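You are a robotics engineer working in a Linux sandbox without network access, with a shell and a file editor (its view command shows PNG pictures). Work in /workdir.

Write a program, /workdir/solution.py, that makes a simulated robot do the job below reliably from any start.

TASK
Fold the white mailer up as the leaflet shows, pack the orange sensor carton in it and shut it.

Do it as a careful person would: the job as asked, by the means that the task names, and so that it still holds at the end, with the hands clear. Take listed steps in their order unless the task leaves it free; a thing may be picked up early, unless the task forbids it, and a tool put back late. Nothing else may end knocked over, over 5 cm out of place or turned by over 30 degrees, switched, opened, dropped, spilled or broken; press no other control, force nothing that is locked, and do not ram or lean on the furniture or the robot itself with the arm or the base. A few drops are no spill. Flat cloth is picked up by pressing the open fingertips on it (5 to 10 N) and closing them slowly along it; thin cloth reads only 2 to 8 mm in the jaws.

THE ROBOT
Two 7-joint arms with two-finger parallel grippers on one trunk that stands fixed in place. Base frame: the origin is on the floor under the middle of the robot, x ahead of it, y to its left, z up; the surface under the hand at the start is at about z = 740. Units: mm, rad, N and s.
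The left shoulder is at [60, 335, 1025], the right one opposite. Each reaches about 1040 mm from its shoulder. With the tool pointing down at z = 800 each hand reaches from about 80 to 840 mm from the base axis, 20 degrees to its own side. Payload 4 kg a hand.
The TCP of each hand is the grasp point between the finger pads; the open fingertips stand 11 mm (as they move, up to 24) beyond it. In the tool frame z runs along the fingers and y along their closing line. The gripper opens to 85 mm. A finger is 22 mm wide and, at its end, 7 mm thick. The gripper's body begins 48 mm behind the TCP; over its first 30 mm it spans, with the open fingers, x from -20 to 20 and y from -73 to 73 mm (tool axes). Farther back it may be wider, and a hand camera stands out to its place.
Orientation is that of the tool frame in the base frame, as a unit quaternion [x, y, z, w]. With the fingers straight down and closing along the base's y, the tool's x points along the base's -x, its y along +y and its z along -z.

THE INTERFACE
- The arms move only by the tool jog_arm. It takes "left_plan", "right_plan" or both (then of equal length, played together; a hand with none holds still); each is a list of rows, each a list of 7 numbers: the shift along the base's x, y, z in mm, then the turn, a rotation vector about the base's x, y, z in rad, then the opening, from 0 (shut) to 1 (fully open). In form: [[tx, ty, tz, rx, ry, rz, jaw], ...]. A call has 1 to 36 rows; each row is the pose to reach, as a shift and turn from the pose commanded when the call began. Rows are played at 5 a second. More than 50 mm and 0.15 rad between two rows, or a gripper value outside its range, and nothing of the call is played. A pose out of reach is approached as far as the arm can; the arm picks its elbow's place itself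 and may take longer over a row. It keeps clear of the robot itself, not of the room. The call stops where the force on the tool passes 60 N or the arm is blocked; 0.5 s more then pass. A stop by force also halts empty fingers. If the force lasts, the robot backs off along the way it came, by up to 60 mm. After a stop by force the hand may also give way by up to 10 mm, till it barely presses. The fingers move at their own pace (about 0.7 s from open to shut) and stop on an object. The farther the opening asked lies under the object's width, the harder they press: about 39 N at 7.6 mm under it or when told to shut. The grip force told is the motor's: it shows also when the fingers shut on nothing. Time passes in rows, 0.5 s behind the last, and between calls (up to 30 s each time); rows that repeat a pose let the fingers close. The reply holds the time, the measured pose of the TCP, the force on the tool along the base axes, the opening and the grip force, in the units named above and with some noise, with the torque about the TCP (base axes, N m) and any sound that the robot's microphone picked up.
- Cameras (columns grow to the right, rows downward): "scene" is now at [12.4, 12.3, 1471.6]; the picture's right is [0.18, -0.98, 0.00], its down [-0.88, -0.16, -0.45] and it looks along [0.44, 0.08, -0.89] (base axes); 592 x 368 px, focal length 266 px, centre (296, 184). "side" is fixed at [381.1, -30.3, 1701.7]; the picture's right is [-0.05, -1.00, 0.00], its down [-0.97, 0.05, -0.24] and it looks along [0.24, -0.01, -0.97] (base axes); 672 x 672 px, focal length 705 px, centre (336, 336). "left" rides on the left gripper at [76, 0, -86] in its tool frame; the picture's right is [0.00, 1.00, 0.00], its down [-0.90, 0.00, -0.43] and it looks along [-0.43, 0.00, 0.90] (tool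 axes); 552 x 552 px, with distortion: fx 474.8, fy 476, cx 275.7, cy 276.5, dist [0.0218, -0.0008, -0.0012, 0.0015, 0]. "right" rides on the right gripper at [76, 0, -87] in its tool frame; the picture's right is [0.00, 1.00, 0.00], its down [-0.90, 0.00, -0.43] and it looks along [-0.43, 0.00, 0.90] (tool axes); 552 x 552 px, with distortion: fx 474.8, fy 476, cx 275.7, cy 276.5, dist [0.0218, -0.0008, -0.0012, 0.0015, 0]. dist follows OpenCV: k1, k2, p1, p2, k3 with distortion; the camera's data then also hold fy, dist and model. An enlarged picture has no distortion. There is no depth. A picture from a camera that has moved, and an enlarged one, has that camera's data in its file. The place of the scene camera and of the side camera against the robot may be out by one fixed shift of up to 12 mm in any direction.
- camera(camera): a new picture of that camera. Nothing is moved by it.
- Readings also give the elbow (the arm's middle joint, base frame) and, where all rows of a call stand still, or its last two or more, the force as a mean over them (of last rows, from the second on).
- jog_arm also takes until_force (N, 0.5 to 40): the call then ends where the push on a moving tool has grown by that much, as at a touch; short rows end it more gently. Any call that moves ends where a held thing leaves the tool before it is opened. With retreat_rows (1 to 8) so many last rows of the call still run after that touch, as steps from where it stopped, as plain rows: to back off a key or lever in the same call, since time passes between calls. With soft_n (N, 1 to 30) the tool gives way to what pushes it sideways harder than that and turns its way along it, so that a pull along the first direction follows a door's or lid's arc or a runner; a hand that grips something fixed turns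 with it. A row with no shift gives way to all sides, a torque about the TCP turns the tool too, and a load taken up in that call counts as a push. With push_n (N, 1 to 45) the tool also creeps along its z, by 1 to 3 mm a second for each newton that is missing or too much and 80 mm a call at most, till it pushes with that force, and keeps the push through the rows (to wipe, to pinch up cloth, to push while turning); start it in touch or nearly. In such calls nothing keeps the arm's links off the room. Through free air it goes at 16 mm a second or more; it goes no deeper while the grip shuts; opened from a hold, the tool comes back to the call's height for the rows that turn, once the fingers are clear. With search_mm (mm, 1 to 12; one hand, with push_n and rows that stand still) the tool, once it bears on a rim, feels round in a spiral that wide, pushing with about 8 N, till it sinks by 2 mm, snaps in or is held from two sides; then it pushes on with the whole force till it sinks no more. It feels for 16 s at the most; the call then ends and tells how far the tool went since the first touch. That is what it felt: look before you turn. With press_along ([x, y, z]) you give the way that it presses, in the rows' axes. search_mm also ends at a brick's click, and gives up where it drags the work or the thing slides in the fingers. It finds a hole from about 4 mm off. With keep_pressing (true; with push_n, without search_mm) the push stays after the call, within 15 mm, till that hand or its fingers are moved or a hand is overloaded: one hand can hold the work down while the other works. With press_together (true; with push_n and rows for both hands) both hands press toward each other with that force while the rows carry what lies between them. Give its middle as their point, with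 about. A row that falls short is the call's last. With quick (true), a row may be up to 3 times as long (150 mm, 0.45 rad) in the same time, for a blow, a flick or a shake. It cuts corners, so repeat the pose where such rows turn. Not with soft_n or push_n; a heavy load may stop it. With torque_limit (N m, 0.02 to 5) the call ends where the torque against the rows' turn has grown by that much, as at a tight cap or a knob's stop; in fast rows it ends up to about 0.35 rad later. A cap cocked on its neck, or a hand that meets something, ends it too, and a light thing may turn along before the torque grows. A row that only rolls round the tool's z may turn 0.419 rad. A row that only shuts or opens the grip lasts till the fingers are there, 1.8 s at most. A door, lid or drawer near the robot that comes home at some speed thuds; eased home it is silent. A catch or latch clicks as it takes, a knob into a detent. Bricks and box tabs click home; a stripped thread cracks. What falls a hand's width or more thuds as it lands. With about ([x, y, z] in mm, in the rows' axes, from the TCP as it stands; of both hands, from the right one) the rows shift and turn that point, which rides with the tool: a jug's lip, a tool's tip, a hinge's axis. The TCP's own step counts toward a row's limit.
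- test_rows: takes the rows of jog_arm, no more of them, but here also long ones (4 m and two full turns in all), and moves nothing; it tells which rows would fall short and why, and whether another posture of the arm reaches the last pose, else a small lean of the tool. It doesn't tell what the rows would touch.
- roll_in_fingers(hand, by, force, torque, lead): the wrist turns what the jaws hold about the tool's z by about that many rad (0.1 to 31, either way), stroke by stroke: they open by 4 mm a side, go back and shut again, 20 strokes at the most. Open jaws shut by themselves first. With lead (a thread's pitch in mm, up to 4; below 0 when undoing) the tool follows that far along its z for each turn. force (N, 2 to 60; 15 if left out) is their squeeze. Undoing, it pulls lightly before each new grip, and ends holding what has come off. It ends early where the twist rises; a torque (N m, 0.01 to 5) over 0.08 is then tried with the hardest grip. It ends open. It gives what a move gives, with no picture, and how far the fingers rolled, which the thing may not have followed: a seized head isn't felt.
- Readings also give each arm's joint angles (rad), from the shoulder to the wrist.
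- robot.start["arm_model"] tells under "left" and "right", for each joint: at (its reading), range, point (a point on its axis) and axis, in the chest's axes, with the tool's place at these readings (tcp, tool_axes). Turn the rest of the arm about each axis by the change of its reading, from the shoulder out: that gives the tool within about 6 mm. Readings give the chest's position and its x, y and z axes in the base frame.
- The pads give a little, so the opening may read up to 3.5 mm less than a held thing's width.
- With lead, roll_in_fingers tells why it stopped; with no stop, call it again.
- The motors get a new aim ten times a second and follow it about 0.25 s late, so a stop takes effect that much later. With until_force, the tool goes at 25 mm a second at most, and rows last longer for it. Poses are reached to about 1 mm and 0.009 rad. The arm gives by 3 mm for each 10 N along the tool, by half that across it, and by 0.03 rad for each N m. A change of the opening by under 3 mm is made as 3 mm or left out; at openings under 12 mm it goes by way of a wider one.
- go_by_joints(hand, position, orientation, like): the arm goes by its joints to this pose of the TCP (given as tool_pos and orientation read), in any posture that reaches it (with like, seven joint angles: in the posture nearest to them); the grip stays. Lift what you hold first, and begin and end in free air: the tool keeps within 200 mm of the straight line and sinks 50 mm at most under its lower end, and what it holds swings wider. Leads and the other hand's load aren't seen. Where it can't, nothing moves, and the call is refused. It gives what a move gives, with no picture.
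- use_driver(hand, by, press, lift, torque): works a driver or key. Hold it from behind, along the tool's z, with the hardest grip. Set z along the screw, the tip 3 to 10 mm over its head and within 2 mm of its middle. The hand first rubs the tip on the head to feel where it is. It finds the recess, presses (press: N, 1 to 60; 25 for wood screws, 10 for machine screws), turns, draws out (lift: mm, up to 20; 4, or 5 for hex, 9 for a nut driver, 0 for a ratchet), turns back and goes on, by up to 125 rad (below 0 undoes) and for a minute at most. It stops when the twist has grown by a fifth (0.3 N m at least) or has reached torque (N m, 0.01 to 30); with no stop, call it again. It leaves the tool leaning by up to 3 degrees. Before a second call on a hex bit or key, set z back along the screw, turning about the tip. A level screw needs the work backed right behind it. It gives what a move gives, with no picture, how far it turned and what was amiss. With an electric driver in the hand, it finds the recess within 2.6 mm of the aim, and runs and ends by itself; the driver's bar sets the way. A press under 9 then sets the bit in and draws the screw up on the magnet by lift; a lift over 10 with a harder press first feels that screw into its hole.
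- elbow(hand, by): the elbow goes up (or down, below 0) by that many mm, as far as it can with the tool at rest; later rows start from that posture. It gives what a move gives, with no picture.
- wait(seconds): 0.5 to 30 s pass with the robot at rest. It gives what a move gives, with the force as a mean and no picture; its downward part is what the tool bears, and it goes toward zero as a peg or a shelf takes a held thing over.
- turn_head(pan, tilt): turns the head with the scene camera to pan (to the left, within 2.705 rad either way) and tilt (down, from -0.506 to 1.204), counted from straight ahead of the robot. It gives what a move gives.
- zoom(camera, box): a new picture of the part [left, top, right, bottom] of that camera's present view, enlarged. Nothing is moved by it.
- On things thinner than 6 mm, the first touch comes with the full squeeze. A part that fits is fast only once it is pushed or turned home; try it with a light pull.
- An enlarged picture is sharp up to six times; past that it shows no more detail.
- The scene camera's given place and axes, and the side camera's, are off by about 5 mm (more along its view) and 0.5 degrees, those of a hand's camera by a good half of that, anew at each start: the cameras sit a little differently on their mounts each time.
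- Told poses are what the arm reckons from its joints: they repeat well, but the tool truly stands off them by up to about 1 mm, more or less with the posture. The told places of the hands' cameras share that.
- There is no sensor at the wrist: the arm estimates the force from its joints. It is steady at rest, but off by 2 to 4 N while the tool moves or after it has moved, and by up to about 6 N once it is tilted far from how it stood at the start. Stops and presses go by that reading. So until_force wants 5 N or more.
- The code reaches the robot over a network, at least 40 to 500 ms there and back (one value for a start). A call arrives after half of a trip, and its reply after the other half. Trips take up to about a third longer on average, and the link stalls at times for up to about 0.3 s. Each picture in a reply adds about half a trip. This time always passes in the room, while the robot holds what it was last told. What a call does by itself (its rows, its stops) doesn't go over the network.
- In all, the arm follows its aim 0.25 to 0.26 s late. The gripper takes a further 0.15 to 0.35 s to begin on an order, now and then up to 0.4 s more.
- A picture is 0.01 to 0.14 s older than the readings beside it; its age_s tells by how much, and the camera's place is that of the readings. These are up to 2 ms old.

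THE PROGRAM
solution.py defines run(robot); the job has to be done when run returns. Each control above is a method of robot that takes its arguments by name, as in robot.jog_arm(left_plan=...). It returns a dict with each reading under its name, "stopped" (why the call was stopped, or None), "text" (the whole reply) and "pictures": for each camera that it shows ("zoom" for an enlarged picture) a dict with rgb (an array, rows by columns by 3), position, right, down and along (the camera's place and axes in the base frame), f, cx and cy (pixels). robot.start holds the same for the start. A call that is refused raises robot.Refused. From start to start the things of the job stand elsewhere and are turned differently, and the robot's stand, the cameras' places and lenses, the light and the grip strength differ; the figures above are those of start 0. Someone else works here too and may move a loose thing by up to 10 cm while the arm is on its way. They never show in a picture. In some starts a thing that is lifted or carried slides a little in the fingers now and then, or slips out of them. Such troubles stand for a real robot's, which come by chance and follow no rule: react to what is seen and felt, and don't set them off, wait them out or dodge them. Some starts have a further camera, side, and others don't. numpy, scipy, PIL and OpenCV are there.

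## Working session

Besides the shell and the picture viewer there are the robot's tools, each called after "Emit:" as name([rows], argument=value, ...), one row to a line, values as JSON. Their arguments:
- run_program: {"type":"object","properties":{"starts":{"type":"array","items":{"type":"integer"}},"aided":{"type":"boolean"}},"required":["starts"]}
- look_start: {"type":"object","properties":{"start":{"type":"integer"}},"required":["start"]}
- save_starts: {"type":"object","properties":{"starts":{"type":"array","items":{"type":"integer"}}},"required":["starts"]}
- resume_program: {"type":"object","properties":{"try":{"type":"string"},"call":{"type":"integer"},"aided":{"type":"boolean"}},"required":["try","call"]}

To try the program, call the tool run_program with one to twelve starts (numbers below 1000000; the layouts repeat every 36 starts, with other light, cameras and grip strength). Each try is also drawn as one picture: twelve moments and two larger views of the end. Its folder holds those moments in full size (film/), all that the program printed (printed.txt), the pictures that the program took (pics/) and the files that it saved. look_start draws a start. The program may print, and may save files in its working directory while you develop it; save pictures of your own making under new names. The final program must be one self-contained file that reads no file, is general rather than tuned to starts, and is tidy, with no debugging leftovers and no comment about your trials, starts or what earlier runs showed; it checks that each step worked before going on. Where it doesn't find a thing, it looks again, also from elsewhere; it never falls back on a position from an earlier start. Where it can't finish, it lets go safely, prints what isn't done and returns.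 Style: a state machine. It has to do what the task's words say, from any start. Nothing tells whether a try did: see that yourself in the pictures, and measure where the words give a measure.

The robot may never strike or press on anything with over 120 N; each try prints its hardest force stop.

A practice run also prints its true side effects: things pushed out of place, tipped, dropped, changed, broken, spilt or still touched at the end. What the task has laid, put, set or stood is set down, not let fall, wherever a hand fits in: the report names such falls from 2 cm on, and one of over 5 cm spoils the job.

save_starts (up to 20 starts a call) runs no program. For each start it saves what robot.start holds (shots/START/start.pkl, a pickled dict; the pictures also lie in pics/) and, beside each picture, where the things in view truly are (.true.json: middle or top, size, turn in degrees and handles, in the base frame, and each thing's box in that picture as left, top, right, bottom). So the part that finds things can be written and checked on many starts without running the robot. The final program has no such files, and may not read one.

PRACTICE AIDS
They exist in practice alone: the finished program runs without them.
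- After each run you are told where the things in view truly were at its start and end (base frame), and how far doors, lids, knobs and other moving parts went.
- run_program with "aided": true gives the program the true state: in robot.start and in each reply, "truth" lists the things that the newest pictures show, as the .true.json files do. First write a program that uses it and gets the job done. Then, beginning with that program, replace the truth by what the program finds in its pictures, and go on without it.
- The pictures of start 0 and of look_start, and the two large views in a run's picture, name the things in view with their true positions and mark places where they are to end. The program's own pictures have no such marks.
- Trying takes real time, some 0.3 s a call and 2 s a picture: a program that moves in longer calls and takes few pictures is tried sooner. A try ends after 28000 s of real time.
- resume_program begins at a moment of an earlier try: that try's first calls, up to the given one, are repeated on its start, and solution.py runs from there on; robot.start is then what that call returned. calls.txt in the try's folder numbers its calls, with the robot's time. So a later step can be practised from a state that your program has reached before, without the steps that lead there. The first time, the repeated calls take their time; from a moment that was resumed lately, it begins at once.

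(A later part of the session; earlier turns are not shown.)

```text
truly, at the end (base frame, mm): white mailer middle [443.0, -29.0, 741.0], turned -92.0 degrees; orange sensor carton middle [443.0, -27.0, 757.0], turned 88.0 degrees; white mailer inside top [447.0, -29.0, 743.0], turned -92.0 degrees; white mailer right wall top middle [440.0, -114.0, 796.0], turned to 92.4 degrees (shut 90.0, open 0.0); white mailer right outer wall middle [440.0, -118.0, 769.0], turned to 89.5 degrees (shut 90.0, open 0.0); white mailer right front ear middle [411.0, -113.0, 768.0], turned to 89.4 degrees (shut 90.0, open 0.0); white mailer right inner wall middle [441.0, -111.0, 770.0], turned to 86.8 degrees (shut 90.0, open 0.0); white mailer right back ear middle [469.0, -115.0, 767.0], turned to 89.4 degrees (shut 90.0, open 0.0); white mailer right lid wing middle [442.0, -102.0, 775.0], turned to 103.0 degrees (shut 90.0, open 0.0); white mailer left wall top middle [446.0, 56.0, 796.0], turned to 91.1 degrees (shut 90.0, open 0.0); white mailer left outer wall middle [446.0, 59.0, 769.0], turned to 89.5 degrees (shut 90.0, open 0.0); white mailer left front ear middle [417.0, 57.0, 768.0], turned to 89.4 degrees (shut 90.0, open 0.0); white mailer left inner wall middle [446.0, 52.0, 770.0], turned to 88.2 degrees (shut 90.0, open 0.0); white mailer left back ear middle [475.0, 55.0, 767.0], turned to 89.4 degrees (shut 90.0, open 0.0); white mailer left lid wing middle [446.0, 43.0, 775.0], turned to 103.2 degrees (shut 90.0, open 0.0); white mailer lid middle [444.0, -29.0, 794.0], turned to 91.5 degrees (shut 90.0, open 0.0)
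truly, parts that move: white mailer right inner wall turns from 90 (shut) to 0 (open) degrees: -0 at the start, -0 to 111 on the way, 86.8 at the end; white mailer right wall top turns from 90 (shut) to 0 (open) degrees: -0 at the start, -2.3 to 93 on the way, 92.4 at the end; white mailer right outer wall turns from 90 (shut) to 0 (open) degrees: -0 at the start, -0.3 to 90.9 on the way, 89.5 at the end; white mailer right back ear turns from 90 (shut) to 0 (open) degrees: 0 at the start, -35.8 to 172 on the way, 89.4 at the end; white mailer right front ear turns from 90 (shut) to 0 (open) degrees: -0 at the start, -44.9 to 172 on the way, 89.4 at the end; white mailer right lid wing turns from 90 (shut) to 0 (open) degrees: 0 at the start, 0 to 172 on the way, 103 at the end; white mailer back wall turns from 90 (shut) to 0 (open) degrees: -0 at the start, -0.1 to 150.2 on the way, 91.1 at the end; white mailer front wall turns from 90 (shut) to 0 (open) degrees: 0 at the start, 0 to 152.8 on the way, 89.3 at the end
Setback while trying to see how the mailer stands: the mailer is not to be made out
The carton is packed and the mailer is shut.

start 229: the program ran to its end; ended at 924 s after 430 calls; force stops 0; side effects: none; picture: runs/083_start229/film.png
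truly, at the start (base frame, mm): white mailer middle [565.0, -44.0, 741.0], turned -85.0 degrees; orange sensor carton middle [431.0, 167.0, 754.0], turned 120.0 degrees; white mailer inside top [569.0, -43.0, 743.0], turned -85.0 degrees; white mailer right inner wall middle [580.0, -220.0, 741.0], turned to -0.0 degrees (shut 90.0, open 0.0); white mailer left inner wall middle [551.0, 133.0, 741.0], turned to -0.0 degrees (shut 90.0, open 0.0); white mailer right wall top middle [577.0, -190.0, 741.0], turned to -0.0 degrees (shut 90.0, open 0.0); white mailer left wall top middle [553.0, 103.0, 741.0], turned to -0.0 degrees (shut 90.0, open 0.0); white mailer right outer wall middle [575.0, -159.0, 741.0], turned to -0.0 degrees (shut 90.0, open 0.0); white mailer left outer wall middle [556.0, 72.0, 741.0], turned to -0.0 degrees (shut 90.0, open 0.0); white mailer right front ear middle [497.0, -157.0, 741.0], turned to -0.0 degrees (shut 90.0, open 0.0); white mailer left front ear middle [479.0, 57.0, 741.0], turned to -0.0 degrees (shut 90.0, open 0.0); white mailer right back ear middle [652.0, -144.0, 741.0], turned to 0.0 degrees (shut 90.0, open 0.0); white mailer left back ear middle [634.0, 70.0, 741.0], turned to 0.0 degrees (shut 90.0, open 0.0); white mailer right lid wing middle [730.0, -127.0, 741.0], turned to 0.0 degrees (shut 90.0, open 0.0); blue patch lead middle [796.0, -284.0, 742.0]; white mailer front wall middle [487.0, -50.0, 741.0], turned to 0.0 degrees (shut 90.0, open 0.0)
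truly, at the end (base frame, mm): white mailer middle [416.0, 20.0, 741.0], turned -90.0 degrees; orange sensor carton middle [415.0, 29.0, 757.0], turned -90.0 degrees; white mailer inside top [420.0, 20.0, 743.0], turned -90.0 degrees; white mailer left wall top middle [416.0, 105.0, 796.0], turned to 93.2 degrees (shut 90.0, open 0.0); white mailer left outer wall middle [416.0, 108.0, 769.0], turned to 89.5 degrees (shut 90.0, open 0.0); white mailer left back ear middle [444.0, 105.0, 767.0], turned to 89.4 degrees (shut 90.0, open 0.0); white mailer left front ear middle [386.0, 105.0, 768.0], turned to 89.4 degrees (shut 90.0, open 0.0); white mailer left inner wall middle [416.0, 101.0, 769.0], turned to 86.0 degrees (shut 90.0, open 0.0); white mailer left lid wing middle [417.0, 92.0, 775.0], turned to 103.2 degrees (shut 90.0, open 0.0); white mailer right wall top middle [416.0, -66.0, 796.0], turned to 93.1 degrees (shut 90.0, open 0.0); white mailer right outer wall middle [416.0, -69.0, 769.0], turned to 89.5 degrees (shut 90.0, open 0.0); white mailer right back ear middle [445.0, -66.0, 767.0], turned to 89.4 degrees (shut 90.0, open 0.0); white mailer right front ear middle [387.0, -66.0, 768.0], turned to 89.4 degrees (shut 90.0, open 0.0); white mailer right inner wall middle [416.0, -62.0, 769.0], turned to 86.1 degrees (shut 90.0, open 0.0); white mailer right lid wing middle [417.0, -53.0, 775.0], turned to 103.0 degrees (shut 90.0, open 0.0)
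truly, parts that move: white mailer right inner wall turns from 90 (shut) to 0 (open) degrees: -0 at the start, -0 to 108.5 on the way, 86.1 at the end; white mailer left inner wall turns from 90 (shut) to 0 (open) degrees: -0 at the start, -0.1 to 108.9 on the way, 86 at the end; white mailer right wall top turns from 90 (shut) to 0 (open) degrees: -0 at the start, -2.3 to 94.7 on the way, 93.1 at the end; white mailer left wall top turns from 90 (shut) to 0 (open) degrees: -0 at the start, -2.4 to 95 on the way, 93.2 at the end; white mailer right outer wall turns from 90 (shut) to 0 (open) degrees: -0 at the start, -0 to 90.8 on the way, 89.5 at the end; white mailer left outer wall turns from 90 (shut) to 0 (open) degrees: -0 at the start, -0.7 to 90.5 on the way, 89.5 at the end; white mailer right front ear turns from 90 (shut) to 0 (open) degrees: -0 at the start, -40 to 172 on the way, 89.4 at the end; white mailer left front ear turns from 90 (shut) to 0 (open) degrees: -0 at the start, -40 to 172 on the way, 89.4 at the end
Setback while trying to put the carton out of the way: the carton is not in the fingers
The carton is packed and the mailer is shut.

start 230: the program ran to its end; ended at 900 s after 402 calls; force stops 0; side effects: none; picture: runs/083_start230/film.png
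truly, at the start (base frame, mm): white mailer middle [671.0, -85.0, 741.0], turned 142.0 degrees; orange sensor carton middle [450.0, 100.0, 754.0], turned 28.0 degrees; white mailer inside top [669.0, -88.0, 743.0], turned 142.0 degrees; white mailer tuck flap middle [530.0, -266.0, 741.0], turned to -0.0 degrees (shut 90.0, open 0.0); white mailer lid middle [575.0, -208.0, 741.0], turned to -0.0 degrees (shut 90.0, open 0.0); white mailer left lid wing middle [651.0, -268.0, 741.0], turned to 0.0 degrees (shut 90.0, open 0.0); white mailer right lid wing middle [498.0, -149.0, 741.0], turned to 0.0 degrees (shut 90.0, open 0.0); white mailer back wall middle [623.0, -147.0, 741.0], turned to -0.0 degrees (shut 90.0, open 0.0); white mailer left back ear middle [708.0, -212.0, 741.0], turned to 0.0 degrees (shut 90.0, open 0.0); white mailer right inner wall middle [532.0, 24.0, 741.0], turned to -0.0 degrees (shut 90.0, open 0.0); white mailer right back ear middle [539.0, -80.0, 741.0], turned to 0.0 degrees (shut 90.0, open 0.0); white mailer right wall top middle [556.0, 6.0, 741.0], turned to -0.0 degrees (shut 90.0, open 0.0); white mailer right outer wall middle [580.0, -13.0, 741.0], turned to -0.0 degrees (shut 90.0, open 0.0); white mailer right front ear middle [634.0, 42.0, 741.0], turned to -0.0 degrees (shut 90.0, open 0.0); white mailer left outer wall middle [763.0, -156.0, 741.0], turned to -0.0 degrees (shut 90.0, open 0.0); white mailer left wall top middle [787.0, -175.0, 741.0], turned to -0.0 degrees (shut 90.0, open 0.0)
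truly, at the end (base frame, mm): white mailer middle [443.0, -43.0, 741.0], turned -89.0 degrees; orange sensor carton middle [441.0, -34.0, 757.0], turned -90.0 degrees; white mailer inside top [447.0, -43.0, 743.0], turned -89.0 degrees; white mailer right wall top middle [444.0, -129.0, 796.0], turned to 93.3 degrees (shut 90.0, open 0.0); white mailer right outer wall middle [444.0, -132.0, 769.0], turned to 89.5 degrees (shut 90.0, open 0.0); white mailer right front ear middle [415.0, -129.0, 768.0], turned to 89.4 degrees (shut 90.0, open 0.0); white mailer right inner wall middle [444.0, -125.0, 769.0], turned to 86.0 degrees (shut 90.0, open 0.0); white mailer right back ear middle [473.0, -128.0, 767.0], turned to 89.4 degrees (shut 90.0, open 0.0); white mailer right lid wing middle [445.0, -116.0, 775.0], turned to 103.1 degrees (shut 90.0, open 0.0); white mailer left wall top middle [442.0, 42.0, 796.0], turned to 92.3 degrees (shut 90.0, open 0.0); white mailer lid middle [443.0, -43.0, 794.0], turned to 91.4 degrees (shut 90.0, open 0.0); white mailer left outer wall middle [442.0, 45.0, 769.0], turned to 89.5 degrees (shut 90.0, open 0.0); white mailer front wall middle [391.0, -44.0, 769.0], turned to 89.2 degrees (shut 90.0, open 0.0); white mailer tuck flap middle [394.0, -44.0, 768.0], turned to 88.2 degrees (shut 90.0, open 0.0)
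truly, parts that move: white mailer tuck flap turns from 90 (shut) to 0 (open) degrees: -0 at the start, -35.8 to 116.4 on the way, 88.2 at the end; white mailer lid turns from 90 (shut) to 0 (open) degrees: -0 at the start, -8.7 to 91.4 on the way, 91.4 at the end; white mailer left lid wing turns from 90 (shut) to 0 (open) degrees: 0 at the start, 0 to 172 on the way, 103.2 at the end; white mailer right lid wing turns from 90 (shut) to 0 (open) degrees: 0 at the start, 0 to 172 on the way, 103.1 at the end; white mailer back wall turns from 90 (shut) to 0 (open) degrees: -0 at the start, -0.1 to 151.8 on the way, 91.2 at the end; white mailer left back ear turns from 90 (shut) to 0 (open) degrees: 0 at the start, -41.9 to 172 on the way, 89.4 at the end; white mailer right inner wall turns from 90 (shut) to 0 (open) degrees: -0 at the start, -0 to 109.7 on the way, 86 at the end; white mailer right back ear turns from 90 (shut) to 0 (open) degrees: 0 at the start, -41.9 to 172 on the way, 89.4 at the end
The carton is packed and the mailer is shut.

start 231: the program ran to its end; ended at 847 s after 403 calls; force stops 0; side effects: none; picture: runs/083_start231/film.png
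truly, at the start (base frame, mm): white mailer middle [620.0, -192.0, 741.0], turned -19.0 degrees; orange sensor carton middle [551.0, 68.0, 754.0], turned 37.0 degrees; white mailer inside top [622.0, -189.0, 743.0], turned -19.0 degrees; white mailer front wall middle [595.0, -267.0, 741.0], turned to 0.0 degrees (shut 90.0, open 0.0); white mailer left front ear middle [494.0, -231.0, 741.0], turned to -0.0 degrees (shut 90.0, open 0.0); white mailer right front ear middle [697.0, -301.0, 741.0], turned to -0.0 degrees (shut 90.0, open 0.0); white mailer left outer wall middle [511.0, -155.0, 741.0], turned to -0.0 degrees (shut 90.0, open 0.0); white mailer left wall top middle [482.0, -145.0, 741.0], turned to -0.0 degrees (shut 90.0, open 0.0); white mailer left lid wing middle [580.0, -12.0, 741.0], turned to 0.0 degrees (shut 90.0, open 0.0); white mailer left inner wall middle [453.0, -135.0, 741.0], turned to -0.0 degrees (shut 90.0, open 0.0); white mailer left back ear middle [544.0, -84.0, 741.0], turned to 0.0 degrees (shut 90.0, open 0.0); white mailer right outer wall middle [730.0, -230.0, 741.0], turned to -0.0 degrees (shut 90.0, open 0.0); white mailer right wall top middle [759.0, -240.0, 741.0], turned to -0.0 degrees (shut 90.0, open 0.0); white mailer back wall middle [646.0, -117.0, 741.0], turned to -0.0 degrees (shut 90.0, open 0.0); white mailer right inner wall middle [788.0, -250.0, 741.0], turned to -0.0 degrees (shut 90.0, open 0.0); white mailer tuck flap middle [695.0, 25.0, 741.0], turned to -0.0 degrees (shut 90.0, open 0.0)
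truly, at the end (base frame, mm): white mailer middle [445.0, -45.0, 741.0], turned -89.0 degrees; orange sensor carton middle [444.0, -39.0, 757.0], turned 90.0 degrees; white mailer inside top [449.0, -45.0, 743.0], turned -89.0 degrees; white mailer right wall top middle [446.0, -131.0, 796.0], turned to 92.8 degrees (shut 90.0, open 0.0); white mailer right outer wall middle [446.0, -134.0, 769.0], turned to 89.5 degrees (shut 90.0, open 0.0); white mailer right front ear middle [416.0, -131.0, 768.0], turned to 89.4 degrees (shut 90.0, open 0.0); white mailer right inner wall middle [446.0, -127.0, 769.0], turned to 86.5 degrees (shut 90.0, open 0.0); white mailer right back ear middle [474.0, -130.0, 767.0], turned to 89.4 degrees (shut 90.0, open 0.0); white mailer right lid wing middle [446.0, -118.0, 775.0], turned to 103.0 degrees (shut 90.0, open 0.0); white mailer lid middle [445.0, -45.0, 794.0], turned to 91.4 degrees (shut 90.0, open 0.0); white mailer left wall top middle [444.0, 40.0, 796.0], turned to 92.6 degrees (shut 90.0, open 0.0); white mailer front wall middle [393.0, -46.0, 769.0], turned to 89.2 degrees (shut 90.0, open 0.0); white mailer tuck flap middle [396.0, -46.0, 768.0], turned to 88.1 degrees (shut 90.0, open 0.0); white mailer left outer wall middle [444.0, 43.0, 769.0], turned to 89.5 degrees (shut 90.0, open 0.0)
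truly, parts that move: white mailer front wall turns from 90 (shut) to 0 (open) degrees: 0 at the start, 0 to 151.5 on the way, 89.2 at the end; white mailer left front ear turns from 90 (shut) to 0 (open) degrees: -0 at the start, -40.1 to 172 on the way, 89.4 at the end; white mailer right front ear turns from 90 (shut) to 0 (open) degrees: -0 at the start, -40.1 to 172 on the way, 89.4 at the end; white mailer left outer wall turns from 90 (shut) to 0 (open) degrees: -0 at the start, -0.1 to 90.6 on the way, 89.5 at the end; white mailer left wall top turns from 90 (shut) to 0 (open) degrees: -0 at the start, -2.4 to 95.3 on the way, 92.6 at the end; white mailer left lid wing turns from 90 (shut) to 0 (open) degrees: 0 at the start, 0 to 172 on the way, 103.2 at the end; white mailer left inner wall turns from 90 (shut) to 0 (open) degrees: -0 at the start, -0 to 109.8 on the way, 86.6 at the end; white mailer left back ear turns from 90 (shut) to 0 (open) degrees: 0 at the start, -44.5 to 172 on the way, 89.4 at the end
The carton is packed and the mailer is shut.

start 232: the program ran to its end; ended at 996 s after 411 calls; force stops 0; side effects: none; picture: runs/083_start232/film.png
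truly, at the start (base frame, mm): white mailer middle [364.0, -143.0, 741.0], turned -99.0 degrees; orange sensor carton middle [562.0, 128.0, 754.0], turned -123.0 degrees; white mailer inside top [368.0, -144.0, 743.0], turned -99.0 degrees; white mailer right lid wing middle [503.0, -265.0, 741.0], turned to 0.0 degrees (shut 90.0, open 0.0); white mailer right back ear middle [423.0, -262.0, 741.0], turned to 0.0 degrees (shut 90.0, open 0.0); blue plug middle [513.0, -440.0, 746.0], turned -90.0 degrees; white mailer lid middle [519.0, -169.0, 741.0], turned to -0.0 degrees (shut 90.0, open 0.0); white mailer left inner wall middle [393.0, 31.0, 741.0], turned to -0.0 degrees (shut 90.0, open 0.0); blue plug middle [537.0, -484.0, 746.0], turned -90.0 degrees; white mailer tuck flap middle [591.0, -181.0, 741.0], turned to -0.0 degrees (shut 90.0, open 0.0); white mailer right wall top middle [340.0, -288.0, 741.0], turned to -0.0 degrees (shut 90.0, open 0.0); white mailer right inner wall middle [335.0, -318.0, 741.0], turned to -0.0 degrees (shut 90.0, open 0.0); blue patch lead middle [412.0, -463.0, 742.0]; white mailer left wall top middle [388.0, 2.0, 741.0], turned to -0.0 degrees (shut 90.0, open 0.0); white mailer right outer wall middle [345.0, -258.0, 741.0], turned to -0.0 degrees (shut 90.0, open 0.0); white mailer back wall middle [442.0, -156.0, 741.0], turned to -0.0 degrees (shut 90.0, open 0.0)
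truly, at the end (base frame, mm): white mailer middle [446.0, -25.0, 741.0], turned -90.0 degrees; orange sensor carton middle [448.0, -13.0, 757.0], turned 90.0 degrees; white mailer inside top [450.0, -25.0, 743.0], turned -90.0 degrees; blue patch lead middle [412.0, -463.0, 742.0]; blue plug middle [513.0, -440.0, 746.0], turned -90.0 degrees; blue plug middle [537.0, -484.0, 746.0], turned -90.0 degrees; green patch lead middle [412.0, -549.0, 742.0]; green plug middle [513.0, -526.0, 746.0], turned -90.0 degrees; green plug middle [537.0, -570.0, 746.0], turned -90.0 degrees; yellow plug middle [513.0, -612.0, 746.0], turned -90.0 degrees; white mailer right wall top middle [446.0, -110.0, 796.0], turned to 92.3 degrees (shut 90.0, open 0.0); yellow patch lead middle [412.0, -636.0, 742.0]; white mailer right outer wall middle [446.0, -113.0, 769.0], turned to 89.5 degrees (shut 90.0, open 0.0); white mailer right front ear middle [417.0, -110.0, 768.0], turned to 89.4 degrees (shut 90.0, open 0.0); white mailer right inner wall middle [446.0, -106.0, 770.0], turned to 86.9 degrees (shut 90.0, open 0.0); white mailer right back ear middle [475.0, -110.0, 767.0], turned to 89.4 degrees (shut 90.0, open 0.0)
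truly, parts that move: white mailer right lid wing turns from 90 (shut) to 0 (open) degrees: 0 at the start, 0 to 172 on the way, 103.1 at the end; white mailer right back ear turns from 90 (shut) to 0 (open) degrees: 0 at the start, -35.3 to 172 on the way, 89.4 at the end; white mailer lid turns from 90 (shut) to 0 (open) degrees: -0 at the start, -9.9 to 91 on the way, 91 at the end; white mailer left inner wall turns from 90 (shut) to 0 (open) degrees: -0 at the start, -0 to 110.1 on the way, 87.2 at the end; white mailer tuck flap turns from 90 (shut) to 0 (open) degrees: -0 at the start, -36.7 to 116.4 on the way, 88.5 at the end; white mailer right wall top turns from 90 (shut) to 0 (open) degrees: -0 at the start, -2.4 to 96.1 on the way, 92.3 at the end; white mailer right inner wall turns from 90 (shut) to 0 (open) degrees: -0 at the start, -0 to 110.6 on the way, 86.9 at the end; white mailer left wall top turns from 90 (shut) to 0 (open) degrees: -0 at the start, -2.4 to 94.6 on the way, 92 at the end
The carton is packed and the mailer is shut.

start 233: the program ran to its end; ended at 939 s after 413 calls; force stops 0; side effects: none; picture: runs/083_start233/film.png
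truly, at the start (base frame, mm): white mailer middle [426.0, -110.0, 741.0], turned -66.0 degrees; orange sensor carton middle [473.0, 145.0, 754.0], turned 81.0 degrees; white mailer inside top [430.0, -108.0, 743.0], turned -66.0 degrees; white mailer left lid wing middle [529.0, 43.0, 741.0], turned to 0.0 degrees (shut 90.0, open 0.0); white mailer left back ear middle [453.0, 20.0, 741.0], turned to 0.0 degrees (shut 90.0, open 0.0); white mailer right wall top middle [486.0, -244.0, 741.0], turned to -0.0 degrees (shut 90.0, open 0.0); white mailer right inner wall middle [499.0, -271.0, 741.0], turned to -0.0 degrees (shut 90.0, open 0.0); white mailer left inner wall middle [353.0, 51.0, 741.0], turned to -0.0 degrees (shut 90.0, open 0.0); white mailer right outer wall middle [474.0, -216.0, 741.0], turned to -0.0 degrees (shut 90.0, open 0.0); white mailer left wall top middle [366.0, 24.0, 741.0], turned to -0.0 degrees (shut 90.0, open 0.0); white mailer right front ear middle [399.0, -240.0, 741.0], turned to -0.0 degrees (shut 90.0, open 0.0); white mailer left outer wall middle [378.0, -4.0, 741.0], turned to -0.0 degrees (shut 90.0, open 0.0); white mailer right back ear middle [541.0, -176.0, 741.0], turned to 0.0 degrees (shut 90.0, open 0.0); white mailer tuck flap middle [636.0, -15.0, 741.0], turned to -0.0 degrees (shut 90.0, open 0.0); white mailer lid middle [569.0, -46.0, 741.0], turned to -0.0 degrees (shut 90.0, open 0.0); white mailer back wall middle [498.0, -77.0, 741.0], turned to -0.0 degrees (shut 90.0, open 0.0)
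truly, at the end (base frame, mm): white mailer middle [442.0, -22.0, 741.0], turned -89.0 degrees; orange sensor carton middle [440.0, -12.0, 757.0], turned -89.0 degrees; white mailer inside top [446.0, -22.0, 743.0], turned -89.0 degrees; blue patch lead middle [412.0, -463.0, 742.0]; blue plug middle [514.0, -440.0, 746.0], turned -90.0 degrees; blue plug middle [538.0, -483.0, 746.0], turned -90.0 degrees; green patch lead middle [413.0, -549.0, 742.0]; green plug middle [514.0, -526.0, 746.0], turned -90.0 degrees; green plug middle [538.0, -569.0, 746.0], turned -90.0 degrees; yellow plug middle [514.0, -612.0, 746.0], turned -90.0 degrees; yellow patch lead middle [413.0, -635.0, 742.0]; white mailer right wall top middle [443.0, -108.0, 796.0], turned to 91.8 degrees (shut 90.0, open 0.0); white mailer right outer wall middle [443.0, -111.0, 769.0], turned to 89.5 degrees (shut 90.0, open 0.0); white mailer right front ear middle [414.0, -108.0, 768.0], turned to 89.4 degrees (shut 90.0, open 0.0); white mailer right inner wall middle [443.0, -104.0, 770.0], turned to 87.4 degrees (shut 90.0, open 0.0); white mailer right back ear middle [472.0, -107.0, 767.0], turned to 89.4 degrees (shut 90.0, open 0.0)
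truly, parts that move: white mailer left lid wing turns from 90 (shut) to 0 (open) degrees: 0 at the start, 0 to 172 on the way, 103.2 at the end; white mailer left back ear turns from 90 (shut) to 0 (open) degrees: 0 at the start, -44.9 to 172 on the way, 89.4 at the end; white mailer right wall top turns from 90 (shut) to 0 (open) degrees: -0 at the start, -2.4 to 94.7 on the way, 91.8 at the end; white mailer right inner wall turns from 90 (shut) to 0 (open) degrees: -0 at the start, -0 to 109.8 on the way, 87.4 at the end; white mailer left inner wall turns from 90 (shut) to 0 (open) degrees: -0 at the start, -0 to 109.4 on the way, 86.8 at the end; white mailer right outer wall turns from 90 (shut) to 0 (open) degrees: -0 at the start, -1.1 to 90.6 on the way, 89.5 at the end; white mailer left wall top turns from 90 (shut) to 0 (open) degrees: -0 at the start, -2.4 to 94.4 on the way, 92.4 at the end; white mailer right front ear turns from 90 (shut) to 0 (open) degrees: -0 at the start, -52.7 to 172 on the way, 89.4 at the end
The carton is packed and the mailer is shut.

start 234: the program ran to its end; ended at 873 s after 403 calls; force stops 0; side effects: none; picture: runs/083_start234/film.png
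truly, at the start (base frame, mm): white mailer middle [586.0, -159.0, 741.0], turned 43.0 degrees; orange sensor carton middle [481.0, 122.0, 754.0], turned 68.0 degrees; white mailer inside top [583.0, -156.0, 743.0], turned 43.0 degrees; white mailer left front ear middle [561.0, -289.0, 741.0], turned to -0.0 degrees (shut 90.0, open 0.0); white mailer right lid wing middle [549.0, 22.0, 741.0], turned to 0.0 degrees (shut 90.0, open 0.0); white mailer left inner wall middle [457.0, -280.0, 741.0], turned to -0.0 degrees (shut 90.0, open 0.0); white mailer left wall top middle [479.0, -259.0, 741.0], turned to -0.0 degrees (shut 90.0, open 0.0); white mailer left outer wall middle [502.0, -238.0, 741.0], turned to -0.0 degrees (shut 90.0, open 0.0); white mailer tuck flap middle [429.0, 9.0, 741.0], turned to -0.0 degrees (shut 90.0, open 0.0); white mailer front wall middle [640.0, -216.0, 741.0], turned to 0.0 degrees (shut 90.0, open 0.0); white mailer lid middle [479.0, -45.0, 741.0], turned to -0.0 degrees (shut 90.0, open 0.0); white mailer right back ear middle [611.0, -29.0, 741.0], turned to 0.0 degrees (shut 90.0, open 0.0); white mailer left back ear middle [455.0, -176.0, 741.0], turned to 0.0 degrees (shut 90.0, open 0.0); white mailer back wall middle [532.0, -101.0, 741.0], turned to -0.0 degrees (shut 90.0, open 0.0); blue patch lead middle [831.0, -390.0, 742.0]; white mailer right inner wall middle [715.0, -38.0, 741.0], turned to -0.0 degrees (shut 90.0, open 0.0)
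truly, at the end (base frame, mm): white mailer middle [436.0, -45.0, 741.0], turned -89.0 degrees; orange sensor carton middle [432.0, -39.0, 757.0], turned 91.0 degrees; white mailer inside top [439.0, -45.0, 743.0], turned -89.0 degrees; white mailer right wall top middle [436.0, -130.0, 796.0], turned to 91.8 degrees (shut 90.0, open 0.0); white mailer right outer wall middle [436.0, -134.0, 769.0], turned to 89.5 degrees (shut 90.0, open 0.0); white mailer right front ear middle [407.0, -131.0, 768.0], turned to 89.4 degrees (shut 90.0, open 0.0); white mailer right inner wall middle [436.0, -127.0, 770.0], turned to 87.4 degrees (shut 90.0, open 0.0); white mailer right back ear middle [465.0, -130.0, 767.0], turned to 89.4 degrees (shut 90.0, open 0.0); white mailer right lid wing middle [437.0, -118.0, 775.0], turned to 103.0 degrees (shut 90.0, open 0.0); white mailer lid middle [436.0, -45.0, 794.0], turned to 91.4 degrees (shut 90.0, open 0.0); white mailer left wall top middle [435.0, 40.0, 796.0], turned to 92.8 degrees (shut 90.0, open 0.0); white mailer front wall middle [384.0, -46.0, 769.0], turned to 89.2 degrees (shut 90.0, open 0.0); white mailer tuck flap middle [387.0, -46.0, 768.0], turned to 88.2 degrees (shut 90.0, open 0.0); white mailer left outer wall middle [435.0, 43.0, 769.0], turned to 89.5 degrees (shut 90.0, open 0.0)
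truly, parts that move: white mailer left front ear turns from 90 (shut) to 0 (open) degrees: -0 at the start, -48.3 to 172 on the way, 89.4 at the end; white mailer right lid wing turns from 90 (shut) to 0 (open) degrees: 0 at the start, 0 to 172 on the way, 103 at the end; white mailer left inner wall turns from 90 (shut) to 0 (open) degrees: -0 at the start, -0 to 110.8 on the way, 86.4 at the end; white mailer left wall top turns from 90 (shut) to 0 (open) degrees: -0 at the start, -2.3 to 96.4 on the way, 92.8 at the end; white mailer left outer wall turns from 90 (shut) to 0 (open) degrees: -0 at the start, -0.3 to 90.5 on the way, 89.5 at the end; white mailer tuck flap turns from 90 (shut) to 0 (open) degrees: -0 at the start, -35.1 to 116.4 on the way, 88.2 at the end; white mailer front wall turns from 90 (shut) to 0 (open) degrees: 0 at the start, 0 to 153.7 on the way, 89.2 at the end; white mailer lid turns from 90 (shut) to 0 (open) degrees: -0 at the start, -8.3 to 91.4 on the way, 91.4 at the end
The carton is packed and the mailer is shut.

start 235: the program ran to its end; ended at 985 s after 411 calls; force stops 0; side effects: none; picture: runs/083_start235/film.png
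truly, at the start (base frame, mm): white mailer middle [436.0, -41.0, 741.0], turned -53.0 degrees; orange sensor carton middle [426.0, 220.0, 754.0], turned 154.0 degrees; white mailer inside top [439.0, -39.0, 743.0], turned -53.0 degrees; white mailer right wall top middle [524.0, -159.0, 741.0], turned to -0.0 degrees (shut 90.0, open 0.0); white mailer right outer wall middle [505.0, -134.0, 741.0], turned to -0.0 degrees (shut 90.0, open 0.0); white mailer right inner wall middle [542.0, -183.0, 741.0], turned to 0.0 degrees (shut 90.0, open 0.0); white mailer right back ear middle [563.0, -81.0, 741.0], turned to 0.0 degrees (shut 90.0, open 0.0); white mailer right front ear middle [438.0, -174.0, 741.0], turned to -0.0 degrees (shut 90.0, open 0.0); white mailer back wall middle [500.0, 6.0, 741.0], turned to -0.0 degrees (shut 90.0, open 0.0); white mailer right lid wing middle [620.0, -25.0, 741.0], turned to 0.0 degrees (shut 90.0, open 0.0); white mailer front wall middle [373.0, -88.0, 741.0], turned to -0.0 degrees (shut 90.0, open 0.0); white mailer left lid wing middle [504.0, 130.0, 741.0], turned to 0.0 degrees (shut 90.0, open 0.0); white mailer lid middle [562.0, 52.0, 741.0], turned to -0.0 degrees (shut 90.0, open 0.0); white mailer left back ear middle [434.0, 91.0, 741.0], turned to 0.0 degrees (shut 90.0, open 0.0); mailer leaflet middle [743.0, 279.0, 873.0], turned -38.0 degrees; white mailer tuck flap middle [621.0, 96.0, 741.0], turned to -0.0 degrees (shut 90.0, open 0.0)
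truly, at the end (base frame, mm): white mailer middle [428.0, 63.0, 741.0], turned -81.0 degrees; orange sensor carton middle [425.0, 71.0, 757.0], turned -81.0 degrees; white mailer inside top [432.0, 64.0, 743.0], turned -81.0 degrees; white mailer left wall top middle [414.0, 147.0, 796.0], turned to 92.6 degrees (shut 90.0, open 0.0); white mailer left outer wall middle [414.0, 150.0, 769.0], turned to 89.5 degrees (shut 90.0, open 0.0); white mailer left back ear middle [443.0, 152.0, 767.0], turned to 89.4 degrees (shut 90.0, open 0.0); white mailer left inner wall middle [415.0, 143.0, 770.0], turned to 86.6 degrees (shut 90.0, open 0.0); white mailer left lid wing middle [417.0, 135.0, 775.0], turned to 103.2 degrees (shut 90.0, open 0.0); white mailer left front ear middle [385.0, 142.0, 768.0], turned to 89.6 degrees (shut 90.0, open 0.0); mailer leaflet middle [743.0, 279.0, 873.0], turned -38.0 degrees; white mailer lid middle [429.0, 63.0, 794.0], turned to 91.4 degrees (shut 90.0, open 0.0); white mailer back wall middle [479.0, 71.0, 769.0], turned to 91.2 degrees (shut 90.0, open 0.0); white mailer tuck flap middle [380.0, 55.0, 768.0], turned to 88.1 degrees (shut 90.0, open 0.0); white mailer front wall middle [377.0, 55.0, 769.0], turned to 89.2 degrees (shut 90.0, open 0.0)
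truly, parts that move: white mailer right wall top turns from 90 (shut) to 0 (open) degrees: -0 at the start, -2.2 to 93.7 on the way, 91.2 at the end; white mailer right outer wall turns from 90 (shut) to 0 (open) degrees: -0 at the start, -0 to 90.6 on the way, 89.5 at the end; white mailer right inner wall turns from 90 (shut) to 0 (open) degrees: 0 at the start, 0 to 110.3 on the way, 88 at the end; white mailer right back ear turns from 90 (shut) to 0 (open) degrees: 0 at the start, -36.3 to 172 on the way, 89.4 at the end; white mailer right front ear turns from 90 (shut) to 0 (open) degrees: -0 at the start, -42.8 to 172 on the way, 89.4 at the end; white mailer back wall turns from 90 (shut) to 0 (open) degrees: -0 at the start, -0.1 to 150.3 on the way, 91.2 at the end; white mailer right lid wing turns from 90 (shut) to 0 (open) degrees: 0 at the start, 0 to 172 on the way, 103.2 at the end; white mailer front wall turns from 90 (shut) to 0 (open) degrees: -0 at the start, -0 to 152.2 on the way, 89.2 at the end
The carton is packed and the mailer is shut.
```

```bash
cd /workdir && cmp solution.py final.py && cmp solution.py data/final_083.py && echo same && wc -l solution.py && cat dev/sheet.py && python3 dev/sheet.py 083 && ls -d */083* 083* 2>/dev/null | head -20
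```

```text
same
1945 solution.py
import sys,glob,os
from PIL import Image, ImageDraw
dirs=sorted(d for r in sys.argv[1:] for d in glob.glob(f'runs/{r}_start*'))
n=len(dirs); c=4; r=(n+c-1)//c; S=400
W=Image.new('RGB',(c*S,r*S))
for i,d in enumerate(dirs):
    p=sorted(glob.glob(d+'/pics/*.png'))[-1]
    im=Image.open(p).convert('RGB'); im=im.crop((76,20,476,420)) if im.size==(552,552) else im.resize((S,S))
    ImageDraw.Draw(im).text((5,5),d[5:]+' '+os.path.basename(p),fill=(255,255,0))
    W.paste(im,((i%c)*S,(i//c)*S))
W.save('/tmp/sheet.png')
runs/083_start226
runs/083_start227
runs/083_start228
runs/083_start229
runs/083_start230
runs/083_start231
runs/083_start232
runs/083_start233
runs/083_start234
runs/083_start235
```

View /tmp/sheet.png

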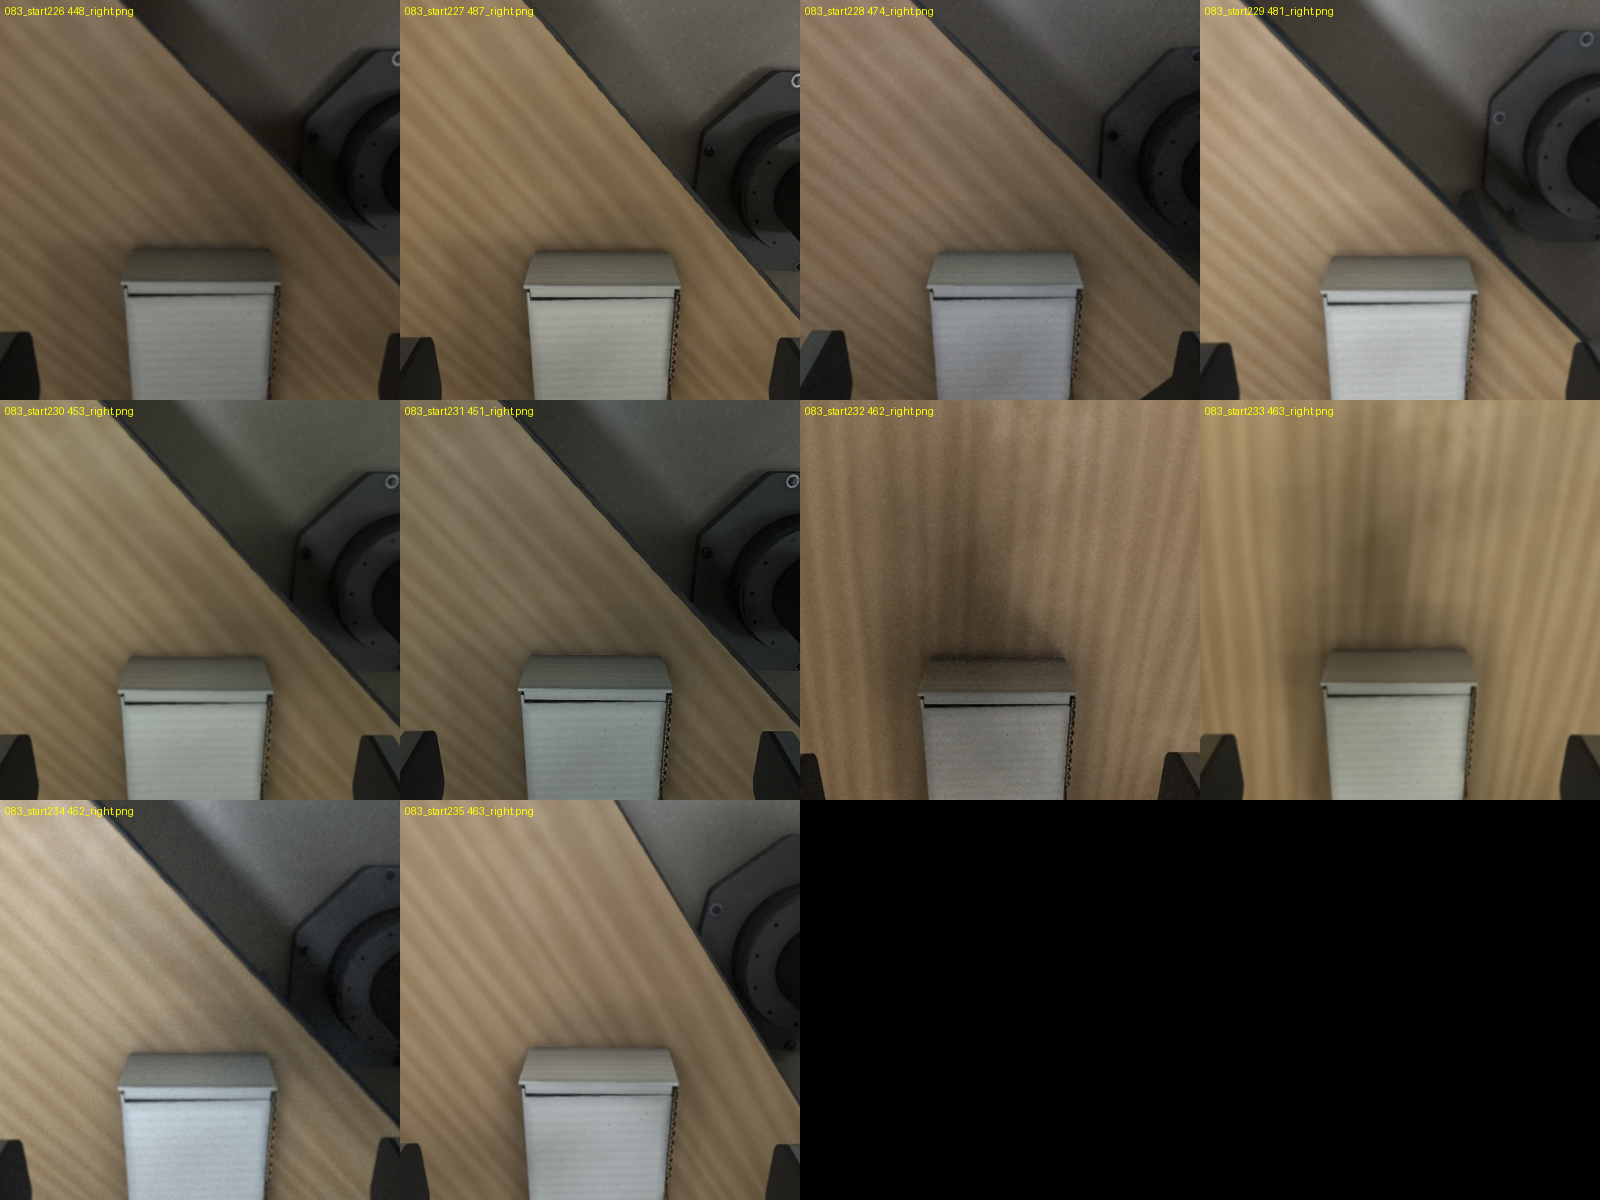

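```bash
cd /workdir && ls runs/083_start229 runs/083_start229/film runs/083_start233 && for s in 227 229 233; do echo == $s; tail -n 25 runs/083_start$s/printed.txt; done
```

```text
runs/083_start229:
calls.txt
film
film.png
pics
printed.txt
solution.py

runs/083_start229/film:
00_0s.png
01_34s.png
02_63s.png
03_106s.png
04_156s.png
05_224s.png
06_280s.png
07_396s.png
08_556s.png
09_727s.png
10_811s.png
11_924s.png

runs/083_start233:
calls.txt
film
film.png
pics
printed.txt
solution.py
== 227
Setback while trying to pack the carton: the carton is not in the fingers
Setback while trying to pack the carton: the carton is not in the fingers
The carton is packed and the mailer is shut.
== 229
Setback while trying to put the carton out of the way: the carton is not in the fingers
The carton is packed and the mailer is shut.
== 233
The carton is packed and the mailer is shut.
```

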